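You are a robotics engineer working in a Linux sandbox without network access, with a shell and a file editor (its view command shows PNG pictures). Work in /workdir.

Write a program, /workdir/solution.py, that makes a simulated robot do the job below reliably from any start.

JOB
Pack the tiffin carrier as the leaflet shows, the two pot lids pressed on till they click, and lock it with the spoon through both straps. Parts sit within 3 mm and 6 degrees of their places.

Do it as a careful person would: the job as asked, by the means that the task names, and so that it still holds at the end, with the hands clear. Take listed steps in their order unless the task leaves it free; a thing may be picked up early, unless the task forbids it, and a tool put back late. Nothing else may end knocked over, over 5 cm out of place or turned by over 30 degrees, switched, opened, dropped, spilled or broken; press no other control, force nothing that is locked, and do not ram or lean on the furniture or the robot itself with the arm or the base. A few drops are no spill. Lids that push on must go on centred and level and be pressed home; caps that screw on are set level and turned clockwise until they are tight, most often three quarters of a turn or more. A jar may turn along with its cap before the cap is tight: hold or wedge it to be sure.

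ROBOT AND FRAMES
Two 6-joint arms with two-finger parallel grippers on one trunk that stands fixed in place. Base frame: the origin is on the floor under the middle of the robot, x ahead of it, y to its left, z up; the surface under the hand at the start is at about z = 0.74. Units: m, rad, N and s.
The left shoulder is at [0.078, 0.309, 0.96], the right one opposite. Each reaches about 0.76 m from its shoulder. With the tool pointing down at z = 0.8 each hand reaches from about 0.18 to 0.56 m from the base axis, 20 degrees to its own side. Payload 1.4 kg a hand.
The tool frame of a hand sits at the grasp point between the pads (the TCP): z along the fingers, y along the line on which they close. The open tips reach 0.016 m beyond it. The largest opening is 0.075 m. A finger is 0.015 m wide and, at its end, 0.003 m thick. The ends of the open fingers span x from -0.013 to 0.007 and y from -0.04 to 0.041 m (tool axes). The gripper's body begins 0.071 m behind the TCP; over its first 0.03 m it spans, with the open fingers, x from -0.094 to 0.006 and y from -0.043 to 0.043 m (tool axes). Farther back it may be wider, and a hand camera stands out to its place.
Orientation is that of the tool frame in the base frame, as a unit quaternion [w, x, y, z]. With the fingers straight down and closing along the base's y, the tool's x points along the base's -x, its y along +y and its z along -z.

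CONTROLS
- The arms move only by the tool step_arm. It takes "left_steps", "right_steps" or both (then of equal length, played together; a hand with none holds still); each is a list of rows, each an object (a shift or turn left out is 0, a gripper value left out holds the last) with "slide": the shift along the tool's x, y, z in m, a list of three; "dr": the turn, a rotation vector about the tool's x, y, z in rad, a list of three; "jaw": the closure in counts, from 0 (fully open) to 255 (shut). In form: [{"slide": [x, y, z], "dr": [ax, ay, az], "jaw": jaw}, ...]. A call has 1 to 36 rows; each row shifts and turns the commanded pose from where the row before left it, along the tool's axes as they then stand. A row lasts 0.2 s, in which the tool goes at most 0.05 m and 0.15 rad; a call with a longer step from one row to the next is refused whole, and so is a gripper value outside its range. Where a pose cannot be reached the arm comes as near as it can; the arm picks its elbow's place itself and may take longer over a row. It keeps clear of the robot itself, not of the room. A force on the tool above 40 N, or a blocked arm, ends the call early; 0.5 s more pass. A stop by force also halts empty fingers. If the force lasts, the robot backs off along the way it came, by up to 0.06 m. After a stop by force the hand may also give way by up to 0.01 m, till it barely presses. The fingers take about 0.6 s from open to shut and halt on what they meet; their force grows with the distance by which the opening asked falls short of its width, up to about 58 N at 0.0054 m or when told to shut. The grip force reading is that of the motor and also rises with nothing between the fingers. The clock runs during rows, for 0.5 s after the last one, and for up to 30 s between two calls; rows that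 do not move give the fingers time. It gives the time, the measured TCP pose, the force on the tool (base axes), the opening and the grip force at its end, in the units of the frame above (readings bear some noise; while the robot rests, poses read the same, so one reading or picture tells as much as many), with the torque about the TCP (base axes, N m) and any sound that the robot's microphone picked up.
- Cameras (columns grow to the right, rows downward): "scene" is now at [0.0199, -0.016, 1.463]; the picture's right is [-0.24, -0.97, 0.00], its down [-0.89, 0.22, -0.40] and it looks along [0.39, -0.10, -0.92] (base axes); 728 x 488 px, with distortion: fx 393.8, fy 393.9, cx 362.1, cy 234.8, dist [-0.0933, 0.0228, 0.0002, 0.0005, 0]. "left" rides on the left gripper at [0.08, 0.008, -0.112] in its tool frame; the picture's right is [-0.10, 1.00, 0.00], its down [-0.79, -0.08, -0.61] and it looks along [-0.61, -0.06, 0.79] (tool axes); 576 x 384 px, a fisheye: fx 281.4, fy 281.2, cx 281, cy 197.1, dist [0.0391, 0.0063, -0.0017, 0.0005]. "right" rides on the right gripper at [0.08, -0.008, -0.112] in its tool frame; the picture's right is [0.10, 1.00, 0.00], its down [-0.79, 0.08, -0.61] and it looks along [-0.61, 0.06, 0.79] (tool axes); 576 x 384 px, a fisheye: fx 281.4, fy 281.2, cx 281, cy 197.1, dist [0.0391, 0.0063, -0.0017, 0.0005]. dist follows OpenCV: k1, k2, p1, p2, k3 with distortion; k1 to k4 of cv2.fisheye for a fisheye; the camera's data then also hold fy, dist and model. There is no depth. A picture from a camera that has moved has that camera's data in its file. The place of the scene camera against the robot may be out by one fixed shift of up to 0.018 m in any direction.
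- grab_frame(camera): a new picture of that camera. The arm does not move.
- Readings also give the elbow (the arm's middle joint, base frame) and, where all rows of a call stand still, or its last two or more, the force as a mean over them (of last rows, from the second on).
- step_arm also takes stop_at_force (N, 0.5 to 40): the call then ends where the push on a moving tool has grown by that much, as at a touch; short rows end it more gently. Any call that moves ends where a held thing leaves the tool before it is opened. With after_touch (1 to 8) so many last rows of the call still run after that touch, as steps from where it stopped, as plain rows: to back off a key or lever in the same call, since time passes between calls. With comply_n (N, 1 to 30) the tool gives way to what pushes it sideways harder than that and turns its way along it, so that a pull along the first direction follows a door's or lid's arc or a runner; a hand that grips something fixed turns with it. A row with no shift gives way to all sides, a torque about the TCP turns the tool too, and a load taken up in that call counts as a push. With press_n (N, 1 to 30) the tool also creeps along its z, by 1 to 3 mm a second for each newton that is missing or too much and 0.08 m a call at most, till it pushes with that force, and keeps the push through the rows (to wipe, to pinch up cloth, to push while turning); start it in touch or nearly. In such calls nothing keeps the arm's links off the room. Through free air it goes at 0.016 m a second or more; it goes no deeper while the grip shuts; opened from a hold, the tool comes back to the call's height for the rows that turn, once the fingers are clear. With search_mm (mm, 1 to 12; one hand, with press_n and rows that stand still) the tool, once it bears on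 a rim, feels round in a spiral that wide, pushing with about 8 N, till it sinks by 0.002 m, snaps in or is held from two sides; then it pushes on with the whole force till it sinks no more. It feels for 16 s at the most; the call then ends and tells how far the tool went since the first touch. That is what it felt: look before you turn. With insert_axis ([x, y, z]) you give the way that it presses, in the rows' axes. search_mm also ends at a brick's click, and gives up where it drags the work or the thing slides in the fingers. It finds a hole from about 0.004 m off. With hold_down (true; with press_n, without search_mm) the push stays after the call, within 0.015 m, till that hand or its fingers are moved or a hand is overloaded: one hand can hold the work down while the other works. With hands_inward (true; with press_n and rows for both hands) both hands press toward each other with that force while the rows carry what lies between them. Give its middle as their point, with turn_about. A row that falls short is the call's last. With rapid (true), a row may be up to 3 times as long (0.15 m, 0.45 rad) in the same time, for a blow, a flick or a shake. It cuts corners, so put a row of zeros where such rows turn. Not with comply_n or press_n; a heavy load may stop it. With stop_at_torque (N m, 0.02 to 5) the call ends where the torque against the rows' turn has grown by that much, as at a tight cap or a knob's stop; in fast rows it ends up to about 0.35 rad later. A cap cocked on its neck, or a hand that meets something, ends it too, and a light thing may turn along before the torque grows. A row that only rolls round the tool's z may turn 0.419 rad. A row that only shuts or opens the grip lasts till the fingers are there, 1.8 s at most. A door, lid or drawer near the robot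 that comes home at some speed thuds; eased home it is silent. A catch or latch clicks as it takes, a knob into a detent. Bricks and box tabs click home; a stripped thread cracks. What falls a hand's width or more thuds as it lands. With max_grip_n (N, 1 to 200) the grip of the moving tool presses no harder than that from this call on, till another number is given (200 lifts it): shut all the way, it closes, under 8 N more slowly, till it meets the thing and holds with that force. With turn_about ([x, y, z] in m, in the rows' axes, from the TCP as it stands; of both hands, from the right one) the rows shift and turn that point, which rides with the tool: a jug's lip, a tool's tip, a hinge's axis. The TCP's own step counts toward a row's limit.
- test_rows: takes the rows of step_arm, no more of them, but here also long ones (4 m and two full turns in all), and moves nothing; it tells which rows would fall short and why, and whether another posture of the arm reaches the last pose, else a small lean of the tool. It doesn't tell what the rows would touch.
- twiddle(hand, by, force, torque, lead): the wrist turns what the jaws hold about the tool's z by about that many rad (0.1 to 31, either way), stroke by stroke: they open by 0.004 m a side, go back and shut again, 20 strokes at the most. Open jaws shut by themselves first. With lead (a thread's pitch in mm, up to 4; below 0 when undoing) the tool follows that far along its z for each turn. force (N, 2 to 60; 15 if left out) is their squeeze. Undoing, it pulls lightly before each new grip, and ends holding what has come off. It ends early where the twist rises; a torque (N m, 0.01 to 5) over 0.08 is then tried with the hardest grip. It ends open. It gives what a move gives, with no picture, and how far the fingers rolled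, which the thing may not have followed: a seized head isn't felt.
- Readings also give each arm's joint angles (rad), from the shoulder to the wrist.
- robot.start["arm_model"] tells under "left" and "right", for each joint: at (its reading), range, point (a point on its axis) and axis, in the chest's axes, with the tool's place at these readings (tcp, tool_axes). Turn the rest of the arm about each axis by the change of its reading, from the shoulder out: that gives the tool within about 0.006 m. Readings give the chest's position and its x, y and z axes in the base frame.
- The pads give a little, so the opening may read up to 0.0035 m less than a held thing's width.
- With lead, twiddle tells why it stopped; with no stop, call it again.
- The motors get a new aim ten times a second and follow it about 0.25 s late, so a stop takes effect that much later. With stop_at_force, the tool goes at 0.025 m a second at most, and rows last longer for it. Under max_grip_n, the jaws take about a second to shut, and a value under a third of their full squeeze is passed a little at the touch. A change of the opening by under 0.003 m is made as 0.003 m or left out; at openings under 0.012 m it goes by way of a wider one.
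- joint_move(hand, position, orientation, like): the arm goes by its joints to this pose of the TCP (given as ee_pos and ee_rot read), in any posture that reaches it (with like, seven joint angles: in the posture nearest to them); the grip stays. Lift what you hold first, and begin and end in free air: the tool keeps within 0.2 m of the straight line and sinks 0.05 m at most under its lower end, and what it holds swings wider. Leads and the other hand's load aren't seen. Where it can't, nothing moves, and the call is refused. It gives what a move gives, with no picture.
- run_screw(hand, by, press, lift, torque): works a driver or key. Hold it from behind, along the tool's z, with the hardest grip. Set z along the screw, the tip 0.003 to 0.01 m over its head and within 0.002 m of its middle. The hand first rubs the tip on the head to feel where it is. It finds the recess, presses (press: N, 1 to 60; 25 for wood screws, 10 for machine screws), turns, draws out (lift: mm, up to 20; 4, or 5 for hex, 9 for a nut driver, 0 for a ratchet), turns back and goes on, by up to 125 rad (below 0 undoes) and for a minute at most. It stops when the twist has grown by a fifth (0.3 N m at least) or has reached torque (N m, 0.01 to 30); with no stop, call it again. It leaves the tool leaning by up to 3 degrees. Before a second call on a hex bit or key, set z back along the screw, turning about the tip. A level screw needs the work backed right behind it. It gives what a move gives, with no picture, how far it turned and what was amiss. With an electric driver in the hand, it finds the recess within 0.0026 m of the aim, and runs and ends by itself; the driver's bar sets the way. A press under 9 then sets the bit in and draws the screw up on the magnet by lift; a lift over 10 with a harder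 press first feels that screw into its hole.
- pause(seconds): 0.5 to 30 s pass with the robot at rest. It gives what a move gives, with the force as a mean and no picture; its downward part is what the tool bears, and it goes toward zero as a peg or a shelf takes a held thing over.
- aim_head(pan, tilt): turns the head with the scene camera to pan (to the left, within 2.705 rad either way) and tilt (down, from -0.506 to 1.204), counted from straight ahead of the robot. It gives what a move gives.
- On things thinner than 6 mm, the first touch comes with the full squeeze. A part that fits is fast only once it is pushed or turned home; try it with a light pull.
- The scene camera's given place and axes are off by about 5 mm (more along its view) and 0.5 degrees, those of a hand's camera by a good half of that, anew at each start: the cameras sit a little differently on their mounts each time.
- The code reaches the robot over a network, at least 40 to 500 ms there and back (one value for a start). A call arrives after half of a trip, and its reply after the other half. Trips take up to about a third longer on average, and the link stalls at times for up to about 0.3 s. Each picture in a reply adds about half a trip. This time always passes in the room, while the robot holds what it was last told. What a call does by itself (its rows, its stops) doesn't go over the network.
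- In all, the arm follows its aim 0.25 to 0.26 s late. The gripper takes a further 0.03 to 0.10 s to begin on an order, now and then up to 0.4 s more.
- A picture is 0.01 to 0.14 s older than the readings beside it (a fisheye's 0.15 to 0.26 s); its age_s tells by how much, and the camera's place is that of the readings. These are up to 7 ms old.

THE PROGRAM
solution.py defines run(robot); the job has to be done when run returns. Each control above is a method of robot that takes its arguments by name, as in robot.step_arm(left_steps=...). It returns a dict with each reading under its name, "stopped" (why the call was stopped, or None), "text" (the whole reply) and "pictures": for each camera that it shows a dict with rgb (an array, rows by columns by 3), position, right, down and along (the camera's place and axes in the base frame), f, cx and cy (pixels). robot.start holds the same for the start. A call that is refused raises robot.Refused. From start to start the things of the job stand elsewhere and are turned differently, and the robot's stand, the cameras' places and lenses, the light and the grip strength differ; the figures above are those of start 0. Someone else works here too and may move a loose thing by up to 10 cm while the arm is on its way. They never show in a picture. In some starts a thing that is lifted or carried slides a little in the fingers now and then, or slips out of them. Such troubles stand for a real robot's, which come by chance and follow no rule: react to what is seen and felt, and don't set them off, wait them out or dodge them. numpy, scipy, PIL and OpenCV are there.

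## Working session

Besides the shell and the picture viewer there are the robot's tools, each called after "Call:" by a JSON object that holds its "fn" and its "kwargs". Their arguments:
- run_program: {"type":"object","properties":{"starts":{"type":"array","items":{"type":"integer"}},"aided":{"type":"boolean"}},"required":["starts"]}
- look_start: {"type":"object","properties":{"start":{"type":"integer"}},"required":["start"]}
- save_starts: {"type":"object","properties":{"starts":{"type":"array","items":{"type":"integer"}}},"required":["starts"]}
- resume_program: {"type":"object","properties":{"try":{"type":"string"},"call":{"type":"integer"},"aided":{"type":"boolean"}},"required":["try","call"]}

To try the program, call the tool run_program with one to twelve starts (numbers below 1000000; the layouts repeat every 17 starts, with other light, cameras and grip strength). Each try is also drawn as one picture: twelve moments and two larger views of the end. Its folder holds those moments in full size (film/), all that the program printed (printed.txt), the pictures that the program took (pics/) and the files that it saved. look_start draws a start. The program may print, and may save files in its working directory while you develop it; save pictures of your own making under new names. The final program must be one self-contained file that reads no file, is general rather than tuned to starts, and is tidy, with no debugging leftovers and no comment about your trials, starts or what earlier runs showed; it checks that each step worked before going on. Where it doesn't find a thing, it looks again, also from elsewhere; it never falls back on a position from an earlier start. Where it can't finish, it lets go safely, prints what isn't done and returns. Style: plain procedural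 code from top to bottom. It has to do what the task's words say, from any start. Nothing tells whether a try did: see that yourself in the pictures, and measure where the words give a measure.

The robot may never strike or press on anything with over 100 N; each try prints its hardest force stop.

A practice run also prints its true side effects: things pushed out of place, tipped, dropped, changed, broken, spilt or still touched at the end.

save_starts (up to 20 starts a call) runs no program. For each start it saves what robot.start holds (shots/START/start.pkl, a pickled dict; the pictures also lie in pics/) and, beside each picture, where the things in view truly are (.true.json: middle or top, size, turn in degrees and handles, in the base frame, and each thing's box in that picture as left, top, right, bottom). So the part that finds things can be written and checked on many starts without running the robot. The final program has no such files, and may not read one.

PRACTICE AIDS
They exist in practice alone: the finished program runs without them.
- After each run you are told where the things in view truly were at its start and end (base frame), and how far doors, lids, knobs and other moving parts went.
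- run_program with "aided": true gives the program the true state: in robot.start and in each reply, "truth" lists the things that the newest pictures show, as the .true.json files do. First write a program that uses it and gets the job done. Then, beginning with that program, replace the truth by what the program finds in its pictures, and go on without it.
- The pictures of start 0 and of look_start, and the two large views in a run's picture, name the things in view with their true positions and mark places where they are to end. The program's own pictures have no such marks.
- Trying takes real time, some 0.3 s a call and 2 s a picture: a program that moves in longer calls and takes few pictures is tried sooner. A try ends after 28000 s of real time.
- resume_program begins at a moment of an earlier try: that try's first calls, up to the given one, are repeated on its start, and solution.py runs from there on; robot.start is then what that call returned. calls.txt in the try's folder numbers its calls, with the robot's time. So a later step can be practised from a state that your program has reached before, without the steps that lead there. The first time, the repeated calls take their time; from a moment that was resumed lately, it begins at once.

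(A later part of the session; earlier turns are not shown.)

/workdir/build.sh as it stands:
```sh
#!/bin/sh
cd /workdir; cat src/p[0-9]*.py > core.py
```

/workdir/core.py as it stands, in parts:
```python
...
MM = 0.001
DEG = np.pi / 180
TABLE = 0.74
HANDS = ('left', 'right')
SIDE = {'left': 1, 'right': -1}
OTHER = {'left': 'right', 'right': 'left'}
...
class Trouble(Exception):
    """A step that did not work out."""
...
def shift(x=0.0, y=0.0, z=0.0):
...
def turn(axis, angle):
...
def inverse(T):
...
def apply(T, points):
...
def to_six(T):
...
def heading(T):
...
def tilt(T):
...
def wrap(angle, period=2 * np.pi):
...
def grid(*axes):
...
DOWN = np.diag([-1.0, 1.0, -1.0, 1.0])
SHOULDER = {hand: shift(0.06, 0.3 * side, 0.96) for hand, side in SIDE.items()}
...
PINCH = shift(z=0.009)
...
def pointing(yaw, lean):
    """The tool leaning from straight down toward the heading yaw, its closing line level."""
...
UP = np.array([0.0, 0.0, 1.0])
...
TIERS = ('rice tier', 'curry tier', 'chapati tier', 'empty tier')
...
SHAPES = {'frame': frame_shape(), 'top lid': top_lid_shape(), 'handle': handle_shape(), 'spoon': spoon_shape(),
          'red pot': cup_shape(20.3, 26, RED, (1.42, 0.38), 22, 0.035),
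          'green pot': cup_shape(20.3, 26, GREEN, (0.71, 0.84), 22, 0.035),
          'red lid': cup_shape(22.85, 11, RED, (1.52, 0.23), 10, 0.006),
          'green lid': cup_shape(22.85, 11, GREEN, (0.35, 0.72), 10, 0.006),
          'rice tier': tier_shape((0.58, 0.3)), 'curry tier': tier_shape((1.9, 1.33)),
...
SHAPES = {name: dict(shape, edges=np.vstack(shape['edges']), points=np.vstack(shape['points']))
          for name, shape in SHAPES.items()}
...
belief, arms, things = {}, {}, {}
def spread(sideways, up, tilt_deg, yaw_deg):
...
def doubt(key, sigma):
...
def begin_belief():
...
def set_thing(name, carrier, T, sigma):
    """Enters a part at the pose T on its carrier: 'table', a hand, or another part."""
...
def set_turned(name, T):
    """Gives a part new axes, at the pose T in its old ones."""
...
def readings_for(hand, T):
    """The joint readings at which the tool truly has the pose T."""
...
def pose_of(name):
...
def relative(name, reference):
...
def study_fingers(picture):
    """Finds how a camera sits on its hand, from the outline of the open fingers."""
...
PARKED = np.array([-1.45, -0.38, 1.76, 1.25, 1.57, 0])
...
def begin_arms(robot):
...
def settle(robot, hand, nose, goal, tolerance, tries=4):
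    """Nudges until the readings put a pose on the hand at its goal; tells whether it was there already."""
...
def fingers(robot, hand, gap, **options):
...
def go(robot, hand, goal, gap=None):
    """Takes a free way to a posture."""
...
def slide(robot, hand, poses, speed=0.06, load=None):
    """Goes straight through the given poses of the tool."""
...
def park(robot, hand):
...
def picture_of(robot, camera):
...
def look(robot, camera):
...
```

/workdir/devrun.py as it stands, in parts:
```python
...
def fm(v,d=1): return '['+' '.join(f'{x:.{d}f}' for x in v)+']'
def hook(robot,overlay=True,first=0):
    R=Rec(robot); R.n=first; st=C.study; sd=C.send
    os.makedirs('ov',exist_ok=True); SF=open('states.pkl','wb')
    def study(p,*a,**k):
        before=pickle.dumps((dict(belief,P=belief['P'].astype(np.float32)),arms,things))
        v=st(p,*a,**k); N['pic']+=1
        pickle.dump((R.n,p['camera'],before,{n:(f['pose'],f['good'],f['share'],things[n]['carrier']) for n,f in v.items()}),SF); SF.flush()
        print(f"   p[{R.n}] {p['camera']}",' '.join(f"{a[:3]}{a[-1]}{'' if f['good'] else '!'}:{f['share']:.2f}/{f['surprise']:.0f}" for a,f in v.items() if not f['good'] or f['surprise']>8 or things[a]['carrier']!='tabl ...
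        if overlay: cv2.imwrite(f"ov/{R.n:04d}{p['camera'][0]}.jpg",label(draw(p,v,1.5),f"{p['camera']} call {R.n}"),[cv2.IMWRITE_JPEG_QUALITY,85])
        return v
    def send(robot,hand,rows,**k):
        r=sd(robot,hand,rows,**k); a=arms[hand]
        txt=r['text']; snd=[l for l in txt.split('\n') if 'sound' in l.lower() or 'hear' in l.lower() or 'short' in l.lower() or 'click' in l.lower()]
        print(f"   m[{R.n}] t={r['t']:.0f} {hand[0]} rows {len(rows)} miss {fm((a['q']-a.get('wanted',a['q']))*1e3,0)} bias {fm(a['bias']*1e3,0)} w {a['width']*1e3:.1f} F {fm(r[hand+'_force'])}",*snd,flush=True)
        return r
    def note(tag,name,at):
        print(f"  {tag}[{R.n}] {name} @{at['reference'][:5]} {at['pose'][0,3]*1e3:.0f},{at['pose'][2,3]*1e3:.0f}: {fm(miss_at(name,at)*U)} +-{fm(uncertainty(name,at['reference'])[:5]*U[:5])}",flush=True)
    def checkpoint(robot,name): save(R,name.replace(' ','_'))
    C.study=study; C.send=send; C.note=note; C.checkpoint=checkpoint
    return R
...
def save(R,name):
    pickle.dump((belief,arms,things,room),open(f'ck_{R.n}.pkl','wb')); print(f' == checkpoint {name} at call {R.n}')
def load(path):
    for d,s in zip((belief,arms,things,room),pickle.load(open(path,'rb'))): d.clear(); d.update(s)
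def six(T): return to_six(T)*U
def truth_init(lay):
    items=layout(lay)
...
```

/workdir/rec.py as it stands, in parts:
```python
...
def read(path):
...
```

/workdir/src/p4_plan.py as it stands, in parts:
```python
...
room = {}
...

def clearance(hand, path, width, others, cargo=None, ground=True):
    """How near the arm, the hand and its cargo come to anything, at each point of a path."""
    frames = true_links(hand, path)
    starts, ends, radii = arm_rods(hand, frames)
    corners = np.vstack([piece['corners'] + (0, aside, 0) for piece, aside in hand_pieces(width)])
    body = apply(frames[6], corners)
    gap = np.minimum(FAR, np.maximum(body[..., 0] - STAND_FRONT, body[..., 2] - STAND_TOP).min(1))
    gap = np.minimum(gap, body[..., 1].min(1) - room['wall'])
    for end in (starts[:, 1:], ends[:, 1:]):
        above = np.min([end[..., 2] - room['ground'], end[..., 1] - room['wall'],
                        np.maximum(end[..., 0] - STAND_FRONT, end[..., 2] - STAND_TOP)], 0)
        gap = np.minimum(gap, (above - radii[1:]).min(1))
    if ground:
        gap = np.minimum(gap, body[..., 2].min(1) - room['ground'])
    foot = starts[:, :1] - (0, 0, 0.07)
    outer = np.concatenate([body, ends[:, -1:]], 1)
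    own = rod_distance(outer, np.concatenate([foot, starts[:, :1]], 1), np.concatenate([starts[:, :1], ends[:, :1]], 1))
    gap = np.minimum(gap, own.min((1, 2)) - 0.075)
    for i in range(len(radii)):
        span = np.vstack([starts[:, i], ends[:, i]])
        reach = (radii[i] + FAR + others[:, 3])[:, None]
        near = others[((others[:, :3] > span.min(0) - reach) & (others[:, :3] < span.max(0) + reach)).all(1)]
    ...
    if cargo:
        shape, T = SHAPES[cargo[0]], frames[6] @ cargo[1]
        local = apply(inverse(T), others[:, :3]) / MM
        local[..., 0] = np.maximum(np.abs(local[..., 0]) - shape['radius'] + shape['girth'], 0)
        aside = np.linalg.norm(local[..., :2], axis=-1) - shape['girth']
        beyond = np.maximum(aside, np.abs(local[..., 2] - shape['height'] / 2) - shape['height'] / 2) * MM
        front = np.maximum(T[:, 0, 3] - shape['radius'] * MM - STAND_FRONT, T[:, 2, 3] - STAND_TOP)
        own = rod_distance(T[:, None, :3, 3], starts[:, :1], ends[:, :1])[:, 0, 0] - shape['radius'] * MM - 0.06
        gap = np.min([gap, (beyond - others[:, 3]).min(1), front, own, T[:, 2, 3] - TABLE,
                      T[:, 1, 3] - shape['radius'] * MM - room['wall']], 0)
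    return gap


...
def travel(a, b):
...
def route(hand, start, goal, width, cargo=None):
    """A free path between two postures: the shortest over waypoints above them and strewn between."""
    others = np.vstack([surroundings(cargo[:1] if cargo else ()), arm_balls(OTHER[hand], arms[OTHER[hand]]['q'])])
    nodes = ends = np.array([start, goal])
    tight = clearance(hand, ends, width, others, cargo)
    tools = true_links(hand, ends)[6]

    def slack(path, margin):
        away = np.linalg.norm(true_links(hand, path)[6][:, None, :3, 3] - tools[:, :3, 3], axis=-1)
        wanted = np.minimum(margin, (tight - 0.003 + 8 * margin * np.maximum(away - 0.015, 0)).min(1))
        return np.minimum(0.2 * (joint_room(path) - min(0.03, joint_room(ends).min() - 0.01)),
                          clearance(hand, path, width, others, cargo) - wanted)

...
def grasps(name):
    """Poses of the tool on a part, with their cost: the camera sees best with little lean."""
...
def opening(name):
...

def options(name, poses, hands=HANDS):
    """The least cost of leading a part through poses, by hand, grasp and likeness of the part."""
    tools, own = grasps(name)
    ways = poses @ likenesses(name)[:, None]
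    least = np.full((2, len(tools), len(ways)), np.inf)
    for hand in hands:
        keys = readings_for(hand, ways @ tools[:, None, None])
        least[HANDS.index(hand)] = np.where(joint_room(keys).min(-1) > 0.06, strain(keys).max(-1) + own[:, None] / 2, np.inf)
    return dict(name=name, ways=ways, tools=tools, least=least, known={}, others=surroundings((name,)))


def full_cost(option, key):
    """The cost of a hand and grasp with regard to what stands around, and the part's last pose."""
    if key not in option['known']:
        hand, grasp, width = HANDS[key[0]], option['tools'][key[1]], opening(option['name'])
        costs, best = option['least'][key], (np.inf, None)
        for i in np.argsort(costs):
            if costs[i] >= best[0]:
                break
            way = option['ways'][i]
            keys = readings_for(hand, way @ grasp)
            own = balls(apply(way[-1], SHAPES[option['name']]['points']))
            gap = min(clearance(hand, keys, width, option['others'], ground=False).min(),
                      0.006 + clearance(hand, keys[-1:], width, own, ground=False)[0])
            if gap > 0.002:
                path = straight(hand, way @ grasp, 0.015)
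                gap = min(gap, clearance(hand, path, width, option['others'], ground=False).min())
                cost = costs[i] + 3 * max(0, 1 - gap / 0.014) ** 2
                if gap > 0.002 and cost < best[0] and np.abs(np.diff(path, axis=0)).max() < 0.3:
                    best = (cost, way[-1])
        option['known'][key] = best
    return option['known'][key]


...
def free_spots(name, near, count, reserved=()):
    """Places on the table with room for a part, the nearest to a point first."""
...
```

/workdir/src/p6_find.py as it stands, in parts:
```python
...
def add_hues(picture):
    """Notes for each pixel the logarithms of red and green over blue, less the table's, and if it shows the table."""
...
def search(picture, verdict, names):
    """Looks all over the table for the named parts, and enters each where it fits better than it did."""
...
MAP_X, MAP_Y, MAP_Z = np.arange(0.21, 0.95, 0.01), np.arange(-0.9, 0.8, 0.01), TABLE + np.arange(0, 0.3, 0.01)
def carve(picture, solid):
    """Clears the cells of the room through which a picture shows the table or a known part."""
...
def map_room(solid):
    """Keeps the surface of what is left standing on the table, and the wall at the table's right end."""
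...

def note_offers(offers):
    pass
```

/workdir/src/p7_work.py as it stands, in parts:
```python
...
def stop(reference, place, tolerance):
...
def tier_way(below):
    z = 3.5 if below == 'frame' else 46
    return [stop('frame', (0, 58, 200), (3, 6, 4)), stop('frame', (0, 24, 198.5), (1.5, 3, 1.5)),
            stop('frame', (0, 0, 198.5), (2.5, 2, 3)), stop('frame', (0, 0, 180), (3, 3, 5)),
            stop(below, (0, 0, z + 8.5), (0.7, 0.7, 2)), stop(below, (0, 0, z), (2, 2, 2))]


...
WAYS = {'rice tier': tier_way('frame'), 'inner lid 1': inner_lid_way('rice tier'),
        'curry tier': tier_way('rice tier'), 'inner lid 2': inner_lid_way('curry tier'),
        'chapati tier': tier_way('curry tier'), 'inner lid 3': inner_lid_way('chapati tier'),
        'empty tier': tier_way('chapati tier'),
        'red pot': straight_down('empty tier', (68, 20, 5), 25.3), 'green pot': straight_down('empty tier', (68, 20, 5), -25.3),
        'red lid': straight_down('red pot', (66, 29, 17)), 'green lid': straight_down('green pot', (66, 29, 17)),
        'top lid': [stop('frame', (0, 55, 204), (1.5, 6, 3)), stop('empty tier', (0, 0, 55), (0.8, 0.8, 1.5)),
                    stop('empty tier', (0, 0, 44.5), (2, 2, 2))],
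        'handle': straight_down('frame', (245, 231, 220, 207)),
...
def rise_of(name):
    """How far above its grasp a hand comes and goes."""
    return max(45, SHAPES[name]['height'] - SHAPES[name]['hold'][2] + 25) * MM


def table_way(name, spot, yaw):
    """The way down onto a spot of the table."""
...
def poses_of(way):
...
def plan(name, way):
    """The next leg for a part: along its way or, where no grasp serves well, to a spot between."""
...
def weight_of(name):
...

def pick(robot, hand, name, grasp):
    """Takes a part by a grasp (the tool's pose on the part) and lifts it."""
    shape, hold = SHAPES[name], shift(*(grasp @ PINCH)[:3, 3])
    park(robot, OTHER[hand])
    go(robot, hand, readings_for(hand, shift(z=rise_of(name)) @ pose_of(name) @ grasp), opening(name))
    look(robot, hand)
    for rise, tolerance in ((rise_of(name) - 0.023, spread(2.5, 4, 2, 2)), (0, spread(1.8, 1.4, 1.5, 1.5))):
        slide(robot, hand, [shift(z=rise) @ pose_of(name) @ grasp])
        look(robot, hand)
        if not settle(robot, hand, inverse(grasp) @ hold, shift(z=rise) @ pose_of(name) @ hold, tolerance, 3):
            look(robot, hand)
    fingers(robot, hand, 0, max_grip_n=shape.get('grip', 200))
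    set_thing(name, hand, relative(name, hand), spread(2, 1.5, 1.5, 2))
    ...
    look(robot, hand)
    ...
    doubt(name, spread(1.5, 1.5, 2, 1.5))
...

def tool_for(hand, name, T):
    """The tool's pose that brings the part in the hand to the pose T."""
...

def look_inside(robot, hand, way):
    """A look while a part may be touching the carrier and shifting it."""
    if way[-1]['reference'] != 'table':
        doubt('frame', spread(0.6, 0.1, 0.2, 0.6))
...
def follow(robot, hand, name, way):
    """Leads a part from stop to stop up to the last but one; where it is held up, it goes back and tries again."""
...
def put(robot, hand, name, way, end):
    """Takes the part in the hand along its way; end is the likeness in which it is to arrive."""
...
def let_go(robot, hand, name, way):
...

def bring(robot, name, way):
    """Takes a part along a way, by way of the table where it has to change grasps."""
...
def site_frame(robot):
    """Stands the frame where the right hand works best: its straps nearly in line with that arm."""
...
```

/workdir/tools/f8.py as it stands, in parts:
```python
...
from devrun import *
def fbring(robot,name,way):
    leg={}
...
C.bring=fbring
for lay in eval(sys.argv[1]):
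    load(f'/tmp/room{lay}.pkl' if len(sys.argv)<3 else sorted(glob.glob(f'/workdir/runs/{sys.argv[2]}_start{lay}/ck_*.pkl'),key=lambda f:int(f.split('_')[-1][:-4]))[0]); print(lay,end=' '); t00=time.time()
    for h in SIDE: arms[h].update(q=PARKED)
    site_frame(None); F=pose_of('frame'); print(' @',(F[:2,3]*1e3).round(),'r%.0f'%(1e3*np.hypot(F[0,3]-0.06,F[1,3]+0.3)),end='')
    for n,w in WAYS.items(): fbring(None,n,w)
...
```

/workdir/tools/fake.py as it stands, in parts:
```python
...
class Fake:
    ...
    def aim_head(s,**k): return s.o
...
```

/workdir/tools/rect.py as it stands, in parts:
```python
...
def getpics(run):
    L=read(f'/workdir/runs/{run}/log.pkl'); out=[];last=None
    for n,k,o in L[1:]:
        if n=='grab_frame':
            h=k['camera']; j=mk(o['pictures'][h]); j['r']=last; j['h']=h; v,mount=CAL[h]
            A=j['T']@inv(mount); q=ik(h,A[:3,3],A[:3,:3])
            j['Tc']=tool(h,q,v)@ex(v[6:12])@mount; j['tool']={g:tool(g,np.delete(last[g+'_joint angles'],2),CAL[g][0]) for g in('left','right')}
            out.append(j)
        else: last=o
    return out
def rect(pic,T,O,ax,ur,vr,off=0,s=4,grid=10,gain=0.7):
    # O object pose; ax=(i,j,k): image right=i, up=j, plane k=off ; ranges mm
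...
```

```bash
cd /workdir && python - <<'E'
s=open('src/p4_plan.py').read()
s=s.replace('def clearance(hand, path, width, others, cargo=None, ground=True):','def clearance(hand, path, width, others, cargo=None, ground=None):')
s=s.replace("end[..., 2] - room['ground'], end","end[..., 2] - (ground or TABLE), end")
s=s.replace("body[..., 2].min(1) - room['ground'])","body[..., 2].min(1) - ground)")
s=s.replace("front, own, T[:, 2, 3] - TABLE,","front, own, T[:, 2, 3] - ground,")
s=s.replace("tight = clearance(hand, ends, width, others, cargo)","tight = clearance(hand, ends, width, others, cargo, room['ground'])")
s=s.replace("clearance(hand, path, width, others, cargo) - wanted","clearance(hand, path, width, others, cargo, room['ground']) - wanted")
s=s.replace(", ground=False)",")")
open('src/p4_plan.py','w').write(s)

s=open('src/p6_find.py').read()
s=s.replace('''def note_offers''','''# ---------------------------------------------------------------- looking around

VIEWS = [(hand, x, y * SIDE[hand], yaw * SIDE[hand]) for hand in ('right', 'left')
         for x, y, yaw in ((0.28, 0.44, -0.25), (0.3, 0.33, 0.35), (0.42, 0.22, 0), (0.3, 0.1, -0.7))]


def inspect(robot, camera, thorough=False):
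    """Takes a picture and searches it for the parts that are missing or no longer where they were."""
    picture = picture_of(robot, camera)
    if camera in SIDE:
        study_fingers(picture)
    verdict = study(picture)
    add_hues(picture)
    doubted = [name for name in verdict if things[name]['carrier'] == 'table' and (thorough or not verdict[name]['good'])]
    search(picture, verdict, missing() + doubted)
    return picture


def missing():
    return [name for name in SHAPES if name not in things]


def view_from(robot, view, thorough=False):
    hand, x, y, yaw = view
    park(robot, OTHER[hand])
    go(robot, hand, readings_for(hand, shift(x, y, 1.05) @ pointing(yaw, 0.08)), 0.075)
    return inspect(robot, hand, thorough)


def find_missing(robot):
    """Looks from the head and then from one viewpoint after another, till every part has been seen."""
    for aside in (0, 0.05):
        for hand in SIDE:
            if missing():
                park(robot, hand)
        if missing():
            inspect(robot, 'scene')
        for hand, x, y, yaw in VIEWS:
            if missing():
                view_from(robot, (hand, x + aside, y, yaw - 6 * aside * SIDE[hand]))
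    if missing():
        raise Trouble('not found: ' + ', '.join(missing()))


def survey(robot):
    """Finds the parts and maps all else, with the hands above anything that may stand on the table."""
    room.update(ground=0.98, wall=-0.63, clutter=np.zeros((0, 4)))
    for hand in SIDE:
        slide(robot, hand, [shift(z=max(0.01, 1.06 - pose_of(hand)[2, 3])) @ pose_of(hand)], 0.15)
    for hand in SIDE:
        park(robot, hand)
    robot.aim_head(pan=-0.05, tilt=1.1)
    inspect(robot, 'scene')
    solid = np.ones((len(MAP_Z), len(MAP_X), len(MAP_Y)), bool)
    for view in VIEWS:
        carve(view_from(robot, view, thorough=True), solid)
    park(robot, 'left')
    find_missing(robot)
    carve(inspect(robot, 'scene'), solid)
    map_room(solid)
    room['ground'] = TABLE + 0.04


def note_offers''')
open('src/p6_find.py','w').write(s)

s=open('src/p7_work.py').read()
s=s.replace("return [stop('frame', (0, 58, 200), (3, 6, 4)), stop","return [stop('frame', (0, 58, 240), (8, 8, 8)), stop('frame', (0, 58, 200), (3, 6, 4)), stop")
s=s.replace("'top lid': [stop('frame', (0, 55, 204), (1.5, 6, 3)), stop('empty tier', (0, 0, 55), (0.8, 0.8, 1.5)),\n                    stop('empty tier', (0, 0, 44.5), (2, 2, 2))],",
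"'top lid': [stop('frame', (0, 55, 240), (8, 8, 8)), stop('frame', (0, 55, 204), (1.5, 6, 3)),\n                    stop('empty tier', (0, 0, 55), (0.8, 0.8, 1.5)), stop('empty tier', (0, 0, 44.5), (2, 2, 2))],")
s=s.replace("return max(45, SHAPES","return max(60, SHAPES")
a=s.index('def pick('); b=s.index('def tool_for')
s=s[:a]+'''def absent(fit):
    return fit is not None and fit['share'] < 0.4 and len(fit['edges']) > 20


def holding(hand, name):
    return arms[hand]['gap'] == 0 and abs(arms[hand]['width'] / MM - SHAPES[name]['thickness']) < 5 and arms[hand]['width'] > 1.2 * MM


def pick(robot, hand, name, grasp):
    """Takes a part by a grasp (the tool's pose on the part) and lifts it."""
    shape, hold = SHAPES[name], shift(*(grasp @ PINCH)[:3, 3])
    park(robot, OTHER[hand])
    go(robot, hand, readings_for(hand, shift(z=rise_of(name)) @ pose_of(name) @ grasp), opening(name))
    fit = look(robot, hand).get(name)
    for rise, tolerance in ((rise_of(name) - 0.03, spread(2.5, 4, 2, 2)), (0, spread(1.8, 1.4, 1.5, 1.5))):
        if fit is not None and not fit['good']:
            raise Trouble(f'the {name} is not where it was')
        slide(robot, hand, [shift(z=rise) @ pose_of(name) @ grasp])
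        fit = look(robot, hand).get(name)
        if not settle(robot, hand, inverse(grasp) @ hold, shift(z=rise) @ pose_of(name) @ hold, tolerance, 3):
            fit = look(robot, hand).get(name)
    if absent(fit):
        raise Trouble(f'the {name} is not between the fingers')
    fingers(robot, hand, 0, max_grip_n=shape.get('grip', 200))
    if not holding(hand, name):
        raise Trouble(f'the fingers missed the {name}')
    set_thing(name, hand, relative(name, hand), spread(2, 1.5, 1.5, 2))
    arms[hand]['load_at'] = apply(relative(name, hand), UP[None] * 0.3 * shape['height'] * MM)[0]
    look(robot, hand)
    slide(robot, hand, [shift(z=0.008) @ pose_of(hand)], load=weight_of(name))
    slide(robot, hand, [shift(z=0.055) @ pose_of(hand)])
    doubt(name, spread(1.5, 1.5, 2, 1.5))
    look(robot, hand)
    if not holding(hand, name):
        raise Trouble(f'the {name} has slipped out')


'''+s[b:]
s=s.replace('''    look_inside(robot, hand, way)
    follow(robot, hand, name, way)
''','''    verdict = look_inside(robot, hand, way)
    if way[-1]['reference'] != 'table' and not any(verdict[part]['good'] for part in verdict if part == 'frame' or packed(part)):
        raise Trouble('the carrier is not where it was')
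    follow(robot, hand, name, way)
''')
a=s.index('def bring('); 
s=s[:a]+'''def carry(robot, name, way):
    """Takes a part along a way or, where it has to change grasps, to a spot between."""
    leg = plan(name, way)
    hand = leg['hand']
    print('=====', name, hand, round(leg['cost'], 1), 'lean %.0f' % (tilt(leg['grasp'] @ DOWN) / DEG), leg['grasp'][:3, 3] / MM,
          leg['way'][-1]['reference'], leg['end'][:2, 3] / MM)
    set_turned(name, inverse(pose_of(name)) @ leg['start'])
    pick(robot, hand, name, leg['grasp'])
    print('  in hand', to_six(leg['grasp'] @ relative(name, hand)) * (1e3, 1e3, 1e3, 57, 57, 57), arms[hand]['width'])
    SHAPES[name]['raised'] = 0
    put(robot, hand, name, leg['way'], leg['end'])
    let_go(robot, hand, name, leg['way'])


# ---------------------------------------------------------------- after a mishap

def set_aside(robot, hand, name):
    """Stands the part in the hand on a free spot of the table."""
    grasp, best = inverse(relative(name, hand)), (np.inf, None, None)
    for spot in free_spots(name, pose_of(name)[:2, 3], 12):
        for yaw in np.arange(0, SHAPES[name].get('period', 0.1) - 0.01, np.pi / 6):
            way = table_way(name, spot, yaw)
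            cost, end = full_cost(options(name, poses_of(way), (hand,), grasp), (HANDS.index(hand), 0))
            best = min(best, (cost, way, end), key=lambda entry: entry[0])
    if best[1] is None:
        raise Trouble(f'no room to set the {name} down')
    put(robot, hand, name, *best[1:])
    let_go(robot, hand, name, best[1])


def recover(robot, name):
    """Frees the hands and finds the part again."""
    for hand in SIDE:
        held = things[name]['carrier'] == hand and holding(hand, name)
        if not held and arms[hand]['gap'] == 0:
            arms[hand]['load'] = np.zeros(3)
            fingers(robot, hand, opening(name))
        if travel(arms[hand]['q'], PARKED) > 0.03:
            slide(robot, hand, [shift(z=0.05) @ pose_of(hand)])
        if held:
            inspect(robot, 'scene')
            set_aside(robot, hand, name)
    if things[name]['carrier'] in SIDE:
        set_thing(name, 'table', shift(*pose_of(name)[:2, 3]) @ turn('z', heading(pose_of(name))), spread(8, 0.2, 0.1, 8))
    for hand in SIDE:
        park(robot, hand)
    inspect(robot, 'scene')


# ---------------------------------------------------------------- the job

def packed(name):
    return name in things and things[name]['carrier'] in SHAPES


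def siting():
    """The next errand for standing the frame where the right hand works best: straps nearly in line with that arm."""
    out = pose_of('frame')[:2, 3] - SHOULDER['right'][:2, 3]
    skew = wrap(np.arctan2(out[1], out[0]) - 168 * DEG - heading(pose_of('frame')), np.pi)
    reach, angle = grid(np.arange(0.335, 0.4, 0.005), np.arange(0, 56, 1) * DEG)
    spots = SHOULDER['right'][:2, 3] + reach[:, None] * np.c_[np.cos(angle), np.sin(angle)]
    fixed = (cdist(spots, room['clutter'][:, :2]) - room['clutter'][:, 3]).min(1) - 0.062
    nearest = np.argmin(np.linalg.norm(spots - pose_of('frame')[:2, 3], axis=1))
    if abs(skew) < 8 * DEG and np.linalg.norm(spots[nearest] - pose_of('frame')[:2, 3]) < 0.012 and fixed[nearest] > 0.07:
        if np.cos(np.arctan2(out[1], out[0]) - heading(pose_of('frame'))) > 0:
            set_turned('frame', turn('z', np.pi))
        return None
    gaps = {name: cdist(spots, apply(pose_of(name), SHAPES[name]['points'])[:, :2]).min(1) - 0.062 for name in things if name != 'frame'}
    costs = ((reach - 0.36) / 0.035) ** 2 + (angle - 0.5) ** 2 + 30 * np.maximum(0, 1 - fixed / 0.1)
    for name, gap in gaps.items():
        costs += np.where(gap < 0.012, 30 if name == 'spoon' else 2.5, np.maximum(0, 1.5 - gap / 0.016))
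    best = np.argmin(costs)
    for name, gap in gaps.items():
        if gap[best] < 0.012:
            T = pose_of(name)
            return name, table_way(name, free_spots(name, T[:2, 3], 1, [(*spots[best], TABLE, 0.075)])[0], heading(T))
    return 'frame', table_way('frame', spots[best], angle[best] - 168 * DEG)


def next_errand():
    """The next part to be moved, and its way; parts that later ones hide are no longer looked for."""
    done = list(itertools.takewhile(packed, WAYS))
    for i, name in enumerate(done):
        things[name]['covered'] = any(later in TIERS + ('top lid',) for later in done[i + 1:])
    name = list(WAYS)[len(done)]
    return (None if done else siting()) or (name, WAYS[name])


def pack(robot):
    mishaps = 0
    while not packed('spoon'):
        checkpoint(robot, 'errand')
        inspect(robot, 'scene')
        find_missing(robot)
        name, way = next_errand()
        try:
            carry(robot, name, way)
        except Trouble as trouble:
            print(f'Mishap with the {name}: {trouble}.')
            mishaps += 1
            if mishaps > 3:
                raise
            recover(robot, name)


def note(*a):
    pass


def checkpoint(*a):
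    pass
'''
open('src/p7_work.py','w').write(s)
s=open('src/p4_plan.py').read()
s=s.replace("""def options(name, poses, hands=HANDS):""","""def options(name, poses, hands=HANDS, grasp=None):""").replace("    tools, own = grasps(name)\n","    tools, own = grasps(name) if grasp is None else (grasp[None], np.zeros(1))\n")
s=s.replace("""        for i in np.argsort(costs):
            if costs[i] >= best[0]:""","""        for i in np.argsort(costs):
            if costs[i] >= best[0]:""")
open('src/p4_plan.py','w').write(s)

s=open('devrun.py').read()
s=s.replace("C.study=study;","""en=C.enter
    def enter(p,name,place):
        if name in things: print(f"  REENTER[{R.n}] {name} {p['camera']} moved {fm((place[:2,3]-pose_of(name)[:2,3])*1e3,0)} turned {wrap(heading(place)-heading(pose_of(name)),SHAPES[name].get('period',1e-9))/DEG:.0f}",flush=True)
        en(p,name,place)
    C.enter=enter; C.study=study;""")
s=s.replace("pickle.dump((belief,arms,things,room),open","pickle.dump((belief,arms,things,dict(room,raised=SHAPES['spoon']['raised'])),open")
s=s.replace("d.clear(); d.update(s)\ndef six","d.clear(); d.update(s)\n    SHAPES['spoon']['raised']=room.get('raised',13)\ndef six")
open('devrun.py','w').write(s)
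E
cat > solution.py <<'E'
import sys
sys.path.insert(0,'/workdir')
from devrun import *
def run(robot):
    out=sys.stdout; sys.stdout=open('trace.txt','w',buffering=1)
    try:
        if robot.start['t']>0.5:
            resume=json.load(open('/workdir/resume.json')); run_,call=resume['run'],resume['call']
            load(f'/workdir/runs/{run_}/ck_{call}.pkl'); robot=hook(robot,first=call)
        else:
            robot=hook(robot); begin_belief(); begin_arms(robot); survey(robot)
        pack(robot)
        for h in SIDE: park(robot,h)
        C.look(robot,'scene')
    except Exception: traceback.print_exc(file=sys.stdout)
    sys.stdout.close(); sys.stdout=out
    L=open('trace.txt').read().split('\n')
    print('\n'.join([l[:150] for l in L if l.startswith('Mishap') or 'REENTER' in l or 'SLIP' in l][:12]+[l[:150] for l in L if l.startswith('=====')][-1:]+[l[:200] for l in L[-2:]]))
E
./build.sh; cd tools; python - <<'E'
s=open('f8.py').read()
a=s.index('def fbring'); b=s.index('for lay in')
s=s[:a]+s[b:s.index("    site_frame(None)")]+'''    last=None
    for k in range(40):
        if packed('spoon'): break
        name,way=next_errand(); t=time.time()
        try: leg=plan(name,way)
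        except Trouble: print(f' !!{name}',end=''); set_thing(name,way[-1]['reference'],way[-1]['pose'],0.001); continue
        at=leg['way'][-1]; set_thing(name,at['reference'],at['pose'],0.001)
        print(f" {name[:3]+name[-1] if name!=last else '>'}:{leg['hand'][0]}{leg['cost']:.1f}/{tilt(leg['grasp']@DOWN)/DEG:.0f}",end=(f'({time.time()-t:.0f}s)' if time.time()-t>8 else '')); last=name
    F=pose_of('frame'); print(' @',(F[:2,3]*1e3).round(),' T',round(time.time()-t00),flush=True)
'''
open('f8.py','w').write(s)
E
python f8.py "(19,21)" & python f8.py "(23,28,32)" > /tmp/o2; wait; cat /tmp/o2
```

```text
19  gred:l0.2/8 frae:l2.5/40 ricr:l0.2/16 >:r0.2/16 inn1:r0.6/8 curr:l0.1/16 >:r0.2/16 inn2:r0.6/8 char:r0.5/16 inn3:r0.4/16 empr:l0.1/8 >:r0.1/16 redt:l10.3/56 >:r1.0/0 gret:l0.4/16(11s) >:r1.0/0 redd:r1.0/8 gred:r1.0/0 topd:r0.1/16 hane:r0.7/20 spon:r2.4/8 @ [287. -20.]  T 35
21  hane:r0.2/16 frae:r0.5/16 ricr:l0.2/16 >:r0.2/16 inn1:r0.6/8 curr:l0.2/8 >:r0.1/16 inn2:r0.4/8 char:r0.2/16 inn3:r0.3/16 empr:l0.1/8 >:r0.1/16 redt:l4.9/48 >:r0.9/0 gret:l1.5/32 >:r0.9/0 redd:r1.8/8 gred:r0.9/0 topd:r0.1/16 hane:r0.1/16 spon:r2.8/11 @ [ 375. -125.]  T 28
23  frae:l0.2/16 ricr:l0.2/8 >:r0.4/16 inn1:r0.5/8 curr:l0.4/16 >:r0.2/16 inn2:r0.5/8 char:r0.6/24 inn3:r0.4/16 empr:l0.2/16 >:r0.2/16 redt:l0.9/24 >:r1.2/0 gret:l0.7/24 >:r1.2/0 redd:r2.8/24(18s) >:r1.2/8 gred:r1.7/8 topd:r0.1/16 hane:r1.3/20 spon:r0.4/8 >:r1.3/8 @ [344. -26.]  T 50
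28  frae:r1.6/24 ricr:r0.8/24 inn1:r0.8/8 curr:l0.2/16 >:r0.3/16 inn2:r0.8/8 char:r0.3/16 inn3:r3.3/32 empr:r1.4/32 redt:l0.3/0(13s) >:r1.3/0 gret:l0.7/24 >:r1.3/0 redd:r1.1/8 gred:r1.2/0 topd:r0.1/16 hane:r0.6/20 spon:r2.6/8 @ [ 429. -158.]  T 34
32  frae:r0.4/16 ricr:r0.8/24 inn1:r0.6/8 curr:l0.1/16 >:r0.2/16 inn2:r0.6/16 char:r0.2/16 inn3:r0.7/8 empr:r0.9/24 redt:l0.3/0(11s) >:r1.0/0 gret:l0.3/0(11s) >:r1.0/0 redd:r1.1/0 gred:r1.0/0 topd:r0.1/16 hane:r0.4/20 spon:r1.2/25 >:r1.1/8 @ [ 375. -125.]  T 35
```

Call:
{"fn": "run_program", "kwargs": {"starts": [32,23]}}

```text
start 32: the program ran to its end; ended at 1314 s after 860 calls; force stops 0; side effects: none; picture: runs/015_start32/film.png
truly, at the start (base frame, m): tiffin frame middle [0.41, -0.107, 0.854], turned -89.0 degrees; rice tier middle [0.499, 0.051, 0.765], turned -82.0 degrees; inner lid middle [0.342, -0.262, 0.747], turned -84.0 degrees; curry tier middle [0.547, 0.224, 0.765], turned 147.0 degrees; inner lid middle [0.448, -0.412, 0.747], turned -99.0 degrees; chapati tier middle [0.325, 0.088, 0.765], turned -88.0 degrees; inner lid middle [0.525, -0.255, 0.747], turned -75.0 degrees; empty tier middle [0.298, 0.243, 0.765], turned -86.0 degrees; green chutney pot middle [0.405, 0.313, 0.753], turned -127.0 degrees; red pickle pot middle [0.478, 0.368, 0.753], turned 135.0 degrees; top lid middle [0.466, -0.548, 0.75], turned -97.0 degrees; carrying handle middle [0.268, -0.071, 0.764], turned -94.0 degrees; locking spoon middle [0.624, -0.439, 0.756], turned -126.0 degrees; green pot lid middle [0.241, -0.38, 0.745], turned 113.0 degrees; red pot lid middle [0.211, -0.206, 0.745], turned 174.0 degrees; gauge tube middle [0.49, 0.47, 0.822], turned -90.0 degrees
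truly, at the end (base frame, m): tiffin frame middle [0.365, -0.112, 0.854], turned -145.0 degrees; rice tier middle [0.366, -0.111, 0.77], turned -144.0 degrees; curry tier middle [0.366, -0.111, 0.815], turned 36.0 degrees; empty tier middle [0.364, -0.112, 0.905], turned -145.0 degrees; green chutney pot middle [0.258, 0.059, 0.753], turned -177.0 degrees; top lid middle [0.466, -0.548, 0.75], turned -97.0 degrees; carrying handle middle [0.268, -0.071, 0.764], turned -94.0 degrees; locking spoon middle [0.624, -0.439, 0.756], turned -126.0 degrees; green pot lid middle [0.241, -0.38, 0.745], turned 113.0 degrees; red pot lid middle [0.211, -0.206, 0.745], turned 174.0 degrees; sealing ring middle [0.345, 0.48, 0.745], turned -90.0 degrees
   SLIP empty tier 82 108 [ 3.9  0.6  1.  -0.6 -0.1  4. ]
Mishap with the red pot: the red pot does not go in.
   SLIP red pot 23 30 [ 3.1  0.  -2.1  0.5 -0.9 -0.1]
Mishap with the red pot: the red pot does not go in.
   SLIP red pot 21 27 [ 1.4  0.6 -0.7  1.6 -5.5  0.4]
   SLIP red pot 7 14 [  8.2  -0.5  -4.6  -1.8 -13.6  -1.6]
   SLIP red pot 6 12 [ 1.8  0.5 -3.3 -0.2 -1.9 -0.3]
   SLIP red pot 8 13 [ 1.7 -1.1 -2.8 -1.6 -2.3  0.2]
Mishap with the green pot: the green pot is not where it was.
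Mishap with the green pot: the green pot is not where it was.
===== green pot right 1.0 lean 0 [ 0.  0. 31.] empty tier [356.7 -96. ]
core.Trouble: the green pot is not where it was

start 23: the program ran to its end; ended at 972 s after 516 calls; force stops 0; side effects: none; picture: runs/015_start23/film.png
truly, at the start (base frame, m): tiffin frame middle [0.409, -0.001, 0.854], turned -98.0 degrees; rice tier middle [0.5, 0.15, 0.765], turned -90.0 degrees; inner lid middle [0.266, -0.244, 0.747], turned -171.0 degrees; curry tier middle [0.491, 0.312, 0.765], turned -89.0 degrees; inner lid middle [0.406, -0.283, 0.747], turned -82.0 degrees; chapati tier middle [0.342, 0.149, 0.765], turned -8.0 degrees; inner lid middle [0.465, -0.141, 0.747], turned -89.0 degrees; empty tier middle [0.334, 0.335, 0.765], turned -80.0 degrees; green chutney pot middle [0.616, 0.33, 0.753], turned -112.0 degrees; red pickle pot middle [0.618, 0.426, 0.753], turned 180.0 degrees; top lid middle [0.318, -0.489, 0.75], turned -52.0 degrees; carrying handle middle [0.261, -0.025, 0.764], turned -92.0 degrees; locking spoon middle [0.514, -0.362, 0.756], turned -79.0 degrees; green pot lid middle [0.347, -0.126, 0.745], turned -149.0 degrees; red pot lid middle [0.529, -0.038, 0.745], turned -176.0 degrees; spoon rest middle [0.513, -0.358, 0.748], turned -79.0 degrees
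truly, at the end (base frame, m): tiffin frame middle [0.353, -0.03, 0.854], turned -124.0 degrees; rice tier middle [0.354, -0.029, 0.77], turned 56.0 degrees; curry tier middle [0.354, -0.029, 0.815], turned -124.0 degrees; chapati tier middle [0.355, -0.029, 0.86], turned 56.0 degrees; inner lid middle [0.354, -0.028, 0.87], turned 166.0 degrees; empty tier middle [0.253, 0.143, 0.765], turned -90.0 degrees; green chutney pot middle [0.616, 0.33, 0.753], turned -112.0 degrees; red pickle pot middle [0.618, 0.426, 0.753], turned 180.0 degrees; carrying handle middle [0.261, -0.025, 0.764], turned -92.0 degrees; locking spoon middle [0.514, -0.362, 0.756], turned -79.0 degrees; green pot lid middle [0.347, -0.126, 0.745], turned -149.0 degrees; red pot lid middle [0.529, -0.038, 0.745], turned -176.0 degrees; spoon rest middle [0.513, -0.358, 0.748], turned -79.0 degrees; sealing ring middle [0.345, 0.58, 0.745], turned -90.0 degrees
Mishap with the frame: the frame is not where it was.
  REENTER[33] frame scene moved [28 -13] turned -4
   SLIP inner lid 2 43 51 [ 0.2 -0.   0.3 -0.4 -3.2 -0. ]
   SLIP inner lid 2 42 51 [-0.1 -0.1 -0.1  0.4  0.2 -0. ]
   SLIP inner lid 3 44 54 [ 0.3  0.1  0.2  0.2 -3.8 -0. ]
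   SLIP inner lid 3 51 63 [-6.8 -1.   2.8  0.3 -0.2  0. ]
   SLIP inner lid 3 10 55 [ 8.4  1.6 -5.8  0.   7.2  0. ]
Mishap with the empty tier: the fingers missed the empty tier.
Mishap with the empty tier: the fingers missed the empty tier.
Mishap with the empty tier: the fingers missed the empty tier.
===== empty tier right 0.1 lean 16 [-2.5 55.2 50.7] chapati tier [351.7 -31.1]
core.Trouble: the fingers missed the empty tier
```

```bash
cd /workdir/runs && grep -n -B12 -A1 "^Mishap with the empty" 015_start23/trace.txt | head -30 | cut -c1-170; grep "in hand" 015_start23/trace.txt 015_start32/trace.txt | cut -c1-140; grep -n "=====" 015_start32/trace.txt | cut -c1-120
```

```text
611-   p[456] right 
612-   m[457] t=872 r rows 3 miss [0 -48 -34 65 -0 7] bias [3 1 -5 5 3 2] w 19.6 F [-0.8 -1.1 0.4]
613-   m[458] t=873 r rows 3 miss [0 -48 -34 65 0 8] bias [3 1 -5 4 3 2] w 19.6 F [0.2 -1.9 0.6]
614-   m[459] t=875 r rows 3 miss [0 -48 -34 65 0 8] bias [2 1 -4 4 2 1] w 19.6 F [-0.3 -1.1 1.1]
615-   p[460] right 
616-   m[461] t=877 r rows 11 miss [-1 -78 -87 157 -2 11] bias [2 1 -4 4 2 1] w 19.6 F [1.0 0.0 0.0] right hand out of reach, approached as far as the arm can: row 6 (row
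617-   p[462] right 
618-   m[463] t=879 r rows 3 miss [-2 -85 -72 143 -2 11] bias [2 1 -4 3 2 1] w 19.6 F [-1.0 -3.7 -0.4]
619-   m[464] t=880 r rows 3 miss [-1 -86 -70 138 -1 12] bias [2 1 -3 3 2 1] w 19.6 F [-0.9 -1.5 -0.5]
620-   m[465] t=882 r rows 3 miss [0 -86 -70 138 2 13] bias [2 1 -3 3 2 1] w 19.6 F [-0.7 -1.8 -0.3]
621-   p[466] right 
622-   m[467] t=884 r rows 3 miss [-1 -86 -70 138 2 13] bias [2 1 -3 3 2 1] w 0.0 F [-1.6 -1.5 0.1]
623:Mishap with the empty tier: the fingers missed the empty tier.
624-   m[468] t=886 r rows 3 miss [-1 -86 -70 137 2 13] bias [2 1 -3 3 2 1] w 19.1 F [-0.8 -1.7 -0.1]
--
634-   p[478] right char:1.00/2 gret!:0.66/0
635-   m[479] t=905 r rows 5 miss [211 -985 181 799 -46 12] bias [1 1 -2 2 1 1] w 19.8 F [-0.7 1.3 0.5]
636-   m[480] t=906 r rows 4 miss [246 -1230 150 1063 -42 42] bias [1 0 -2 2 1 1] w 19.8 F [2.1 0.8 3.5] right hand out of reach, approached as far as the arm can: row 2 
637-   m[481] t=907 r rows 4 miss [384 -1428 5 1404 -0 170] bias [1 0 -2 2 1 1] w 19.8 F [-0.7 0.7 1.9] right hand out of reach, approached as far as the arm can: row 1 (
638-   p[482] right char:1.00/3 frae:0.82/7 gred!:0.58/0
639-   m[485] t=920 r rows 80 miss [227 -883 584 346 -38 63] bias [1 0 -2 1 1 1] w 19.8 F [-1.2 -2.1 -0.6]
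640-   p[486] right frae:0.82/1
641-   m[487] t=921 r rows 5 miss [254 -1050 517 546 -24 92] bias [1 0 -1 1 1 0] w 19.8 F [-0.5 2.0 2.4] right hand out of reach, approached as far as the arm can: row 3 
642-   m[488] t=922 r rows 5 miss [319 -1333 422 946 0 161] bias [1 0 -1 1 1 0] w 19.8 F [-0.7 2.4 1.6] right hand out of reach, approached as far as the arm can: row 1 (
643-   m[489] t=924 r rows 3 miss [319 -1333 423 945 -0 161] bias [1 0 -1 1 1 0] w 19.6 F [-2.0 2.3 2.3]
644-   p[490] right frae:0.68/1
645-   m[491] t=926 r rows 3 miss [312 -1339 428 938 1 151] bias [1 0 -1 1 1 0] w 0.0 F [-0.5 1.6 1.3]
646:Mishap with the empty tier: the fingers missed the empty tier.
647-   m[492] t=928 r rows 3 miss [316 -1344 429 938 -3 156] bias [1 0 -1 1 1 0] w 19.1 F [0.0 1.6 0.9]
--
015_start23/trace.txt:  in hand [ 1.3 -1.5 -0.3 -0.  -0.4 -0.5] 0.0028
015_start23/trace.txt:  in hand [-2.3 -0.2  0.4 -1.   0.4 -2. ] 0.0039
015_start23/trace.txt:  in hand [-1.9  1.3  0.4 -0.1  1.1 -1.9] 0.0032
015_start23/trace.txt:  in hand [ 1.4 -0.   0.6 -0.1 -0.2 -0.1] 0.0161
015_start23/trace.txt:  in hand [ 1.   1.1  1.9 -0.4 -1.1  0.3] 0.0032
015_start23/trace.txt:  in hand [-1.8  1.2  1.7 -0.5  0.7 -1.3] 0.0037
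015_start23/trace.txt:  in hand [ 0.9  0.   0.5 -0.1 -0.2  0.4] 0.0161
015_start23/trace.txt:  in hand [ 0.6  0.6  1.7 -0.7  0.2  0.5] 0.0037
015_start23/trace.txt:  in hand [ 1.3  0.1  0.7 -0.1 -0.   0.1] 0.0161
015_start23/trace.txt:  in hand [-2.4 -0.7  0.2 -1.7  0.5 -2.2] 0.0035
015_start32/trace.txt:  in hand [ 1.   0.7  3.2  0.2 -0.2 -0.3] 0.0028
015_start32/trace.txt:  in hand [ 0.   0.4  2.  -0.6 -0.2  0.2] 0.0034
015_start32/trace.txt:  in hand [ 1.1 -0.1  0.7  0.1 -0.3  0. ] 0.0162
015_start32/trace.txt:  in hand [-1.5  1.5  0.8 -0.6  0.8 -2.1] 0.0039
015_start32/trace.txt:  in hand [ 1.6  1.   1.2 -0.4 -0.3  2.5] 0.0031
015_start32/trace.txt:  in hand [ 1.2 -0.1  0.9  0.   0.1  0. ] 0.0162
015_start32/trace.txt:  in hand [ 1.5  0.8 -0.1 -0.5 -0.3  2.7] 0.0028
015_start32/trace.txt:  in hand [ 1.6 -0.   1.6 -0.  -0.3 -0.2] 0.0162
015_start32/trace.txt:  in hand [-0.7  0.3 -1.3 -0.4  0.5  3.9] 0.0025
015_start32/trace.txt:  in hand [ 1.8  0.1  3.3  0.2 -0.4 -0.4] 0.0389
015_start32/trace.txt:  in hand [ 0.   0.  -0.5  0.  -0.4  0.2] 0.0389
015_start32/trace.txt:  in hand [ 0.7 -0.1  2.4 -0.2 -0.6 -0. ] 0.0389
015_start32/trace.txt:  in hand [ 0.8  0.   0.5  1.5 -4.3  0.6] 0.0389
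015_start32/trace.txt:  in hand [ 1.   0.2  1.6  0.  -0.   0. ] 0.0389
27:===== frame right 0.4 lean 16 [ 60.5  -2.5 193.7] table [ 374.9 -125.5]
125:===== rice tier right 0.8 lean 24 [-15.1  53.2  50.2] frame [ 369.2 -126.7]
179:===== inner lid 1 right 0.6 lean 8 [ 1.3  0.  20.9] rice tier [ 370.2 -125.9]
222:===== curry tier left 0.3 lean 8 [33.5 43.9 50.9] table [470.  10.]
291:===== curry tier right 0.2 lean 16 [-13.9  53.5  50.7] rice tier [ 370.4 -125.6]
346:===== inner lid 2 right 0.4 lean 16 [-2.5  0.  20.7] curry tier [ 370.1 -125.6]
397:===== chapati tier right 0.2 lean 16 [-13.9  53.5  50.7] curry tier [ 370.2 -125.4]
480:===== inner lid 3 right 0.7 lean 8 [ 1.3  0.  20.9] chapati tier [ 368.9 -125.1]
521:===== empty tier right 0.7 lean 24 [-15.1  53.2  50.2] chapati tier [ 369.3 -124.8]
598:===== red pot left 0.3 lean 8 [-1.3  0.  30.9] table [270.  50.]
630:===== red pot right 1.0 lean 0 [ 0.  0. 31.] empty tier [ 387.1 -142.9]
835:===== red pot right 1.0 lean 0 [ 0.  0. 31.] empty tier [ 384.7 -142.1]
1037:===== red pot right 1.0 lean 0 [ 0.  0. 31.] empty tier [ 384.9 -137.3]
1105:===== green pot left 0.3 lean 8 [-1.3  0.  30.9] table [270.  50.]
1137:===== green pot right 1.0 lean 0 [ 0.  0. 31.] empty tier [356.7 -96. ]
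1149:===== green pot right 1.0 lean 0 [ 0.  0. 31.] empty tier [356.7 -96. ]
```

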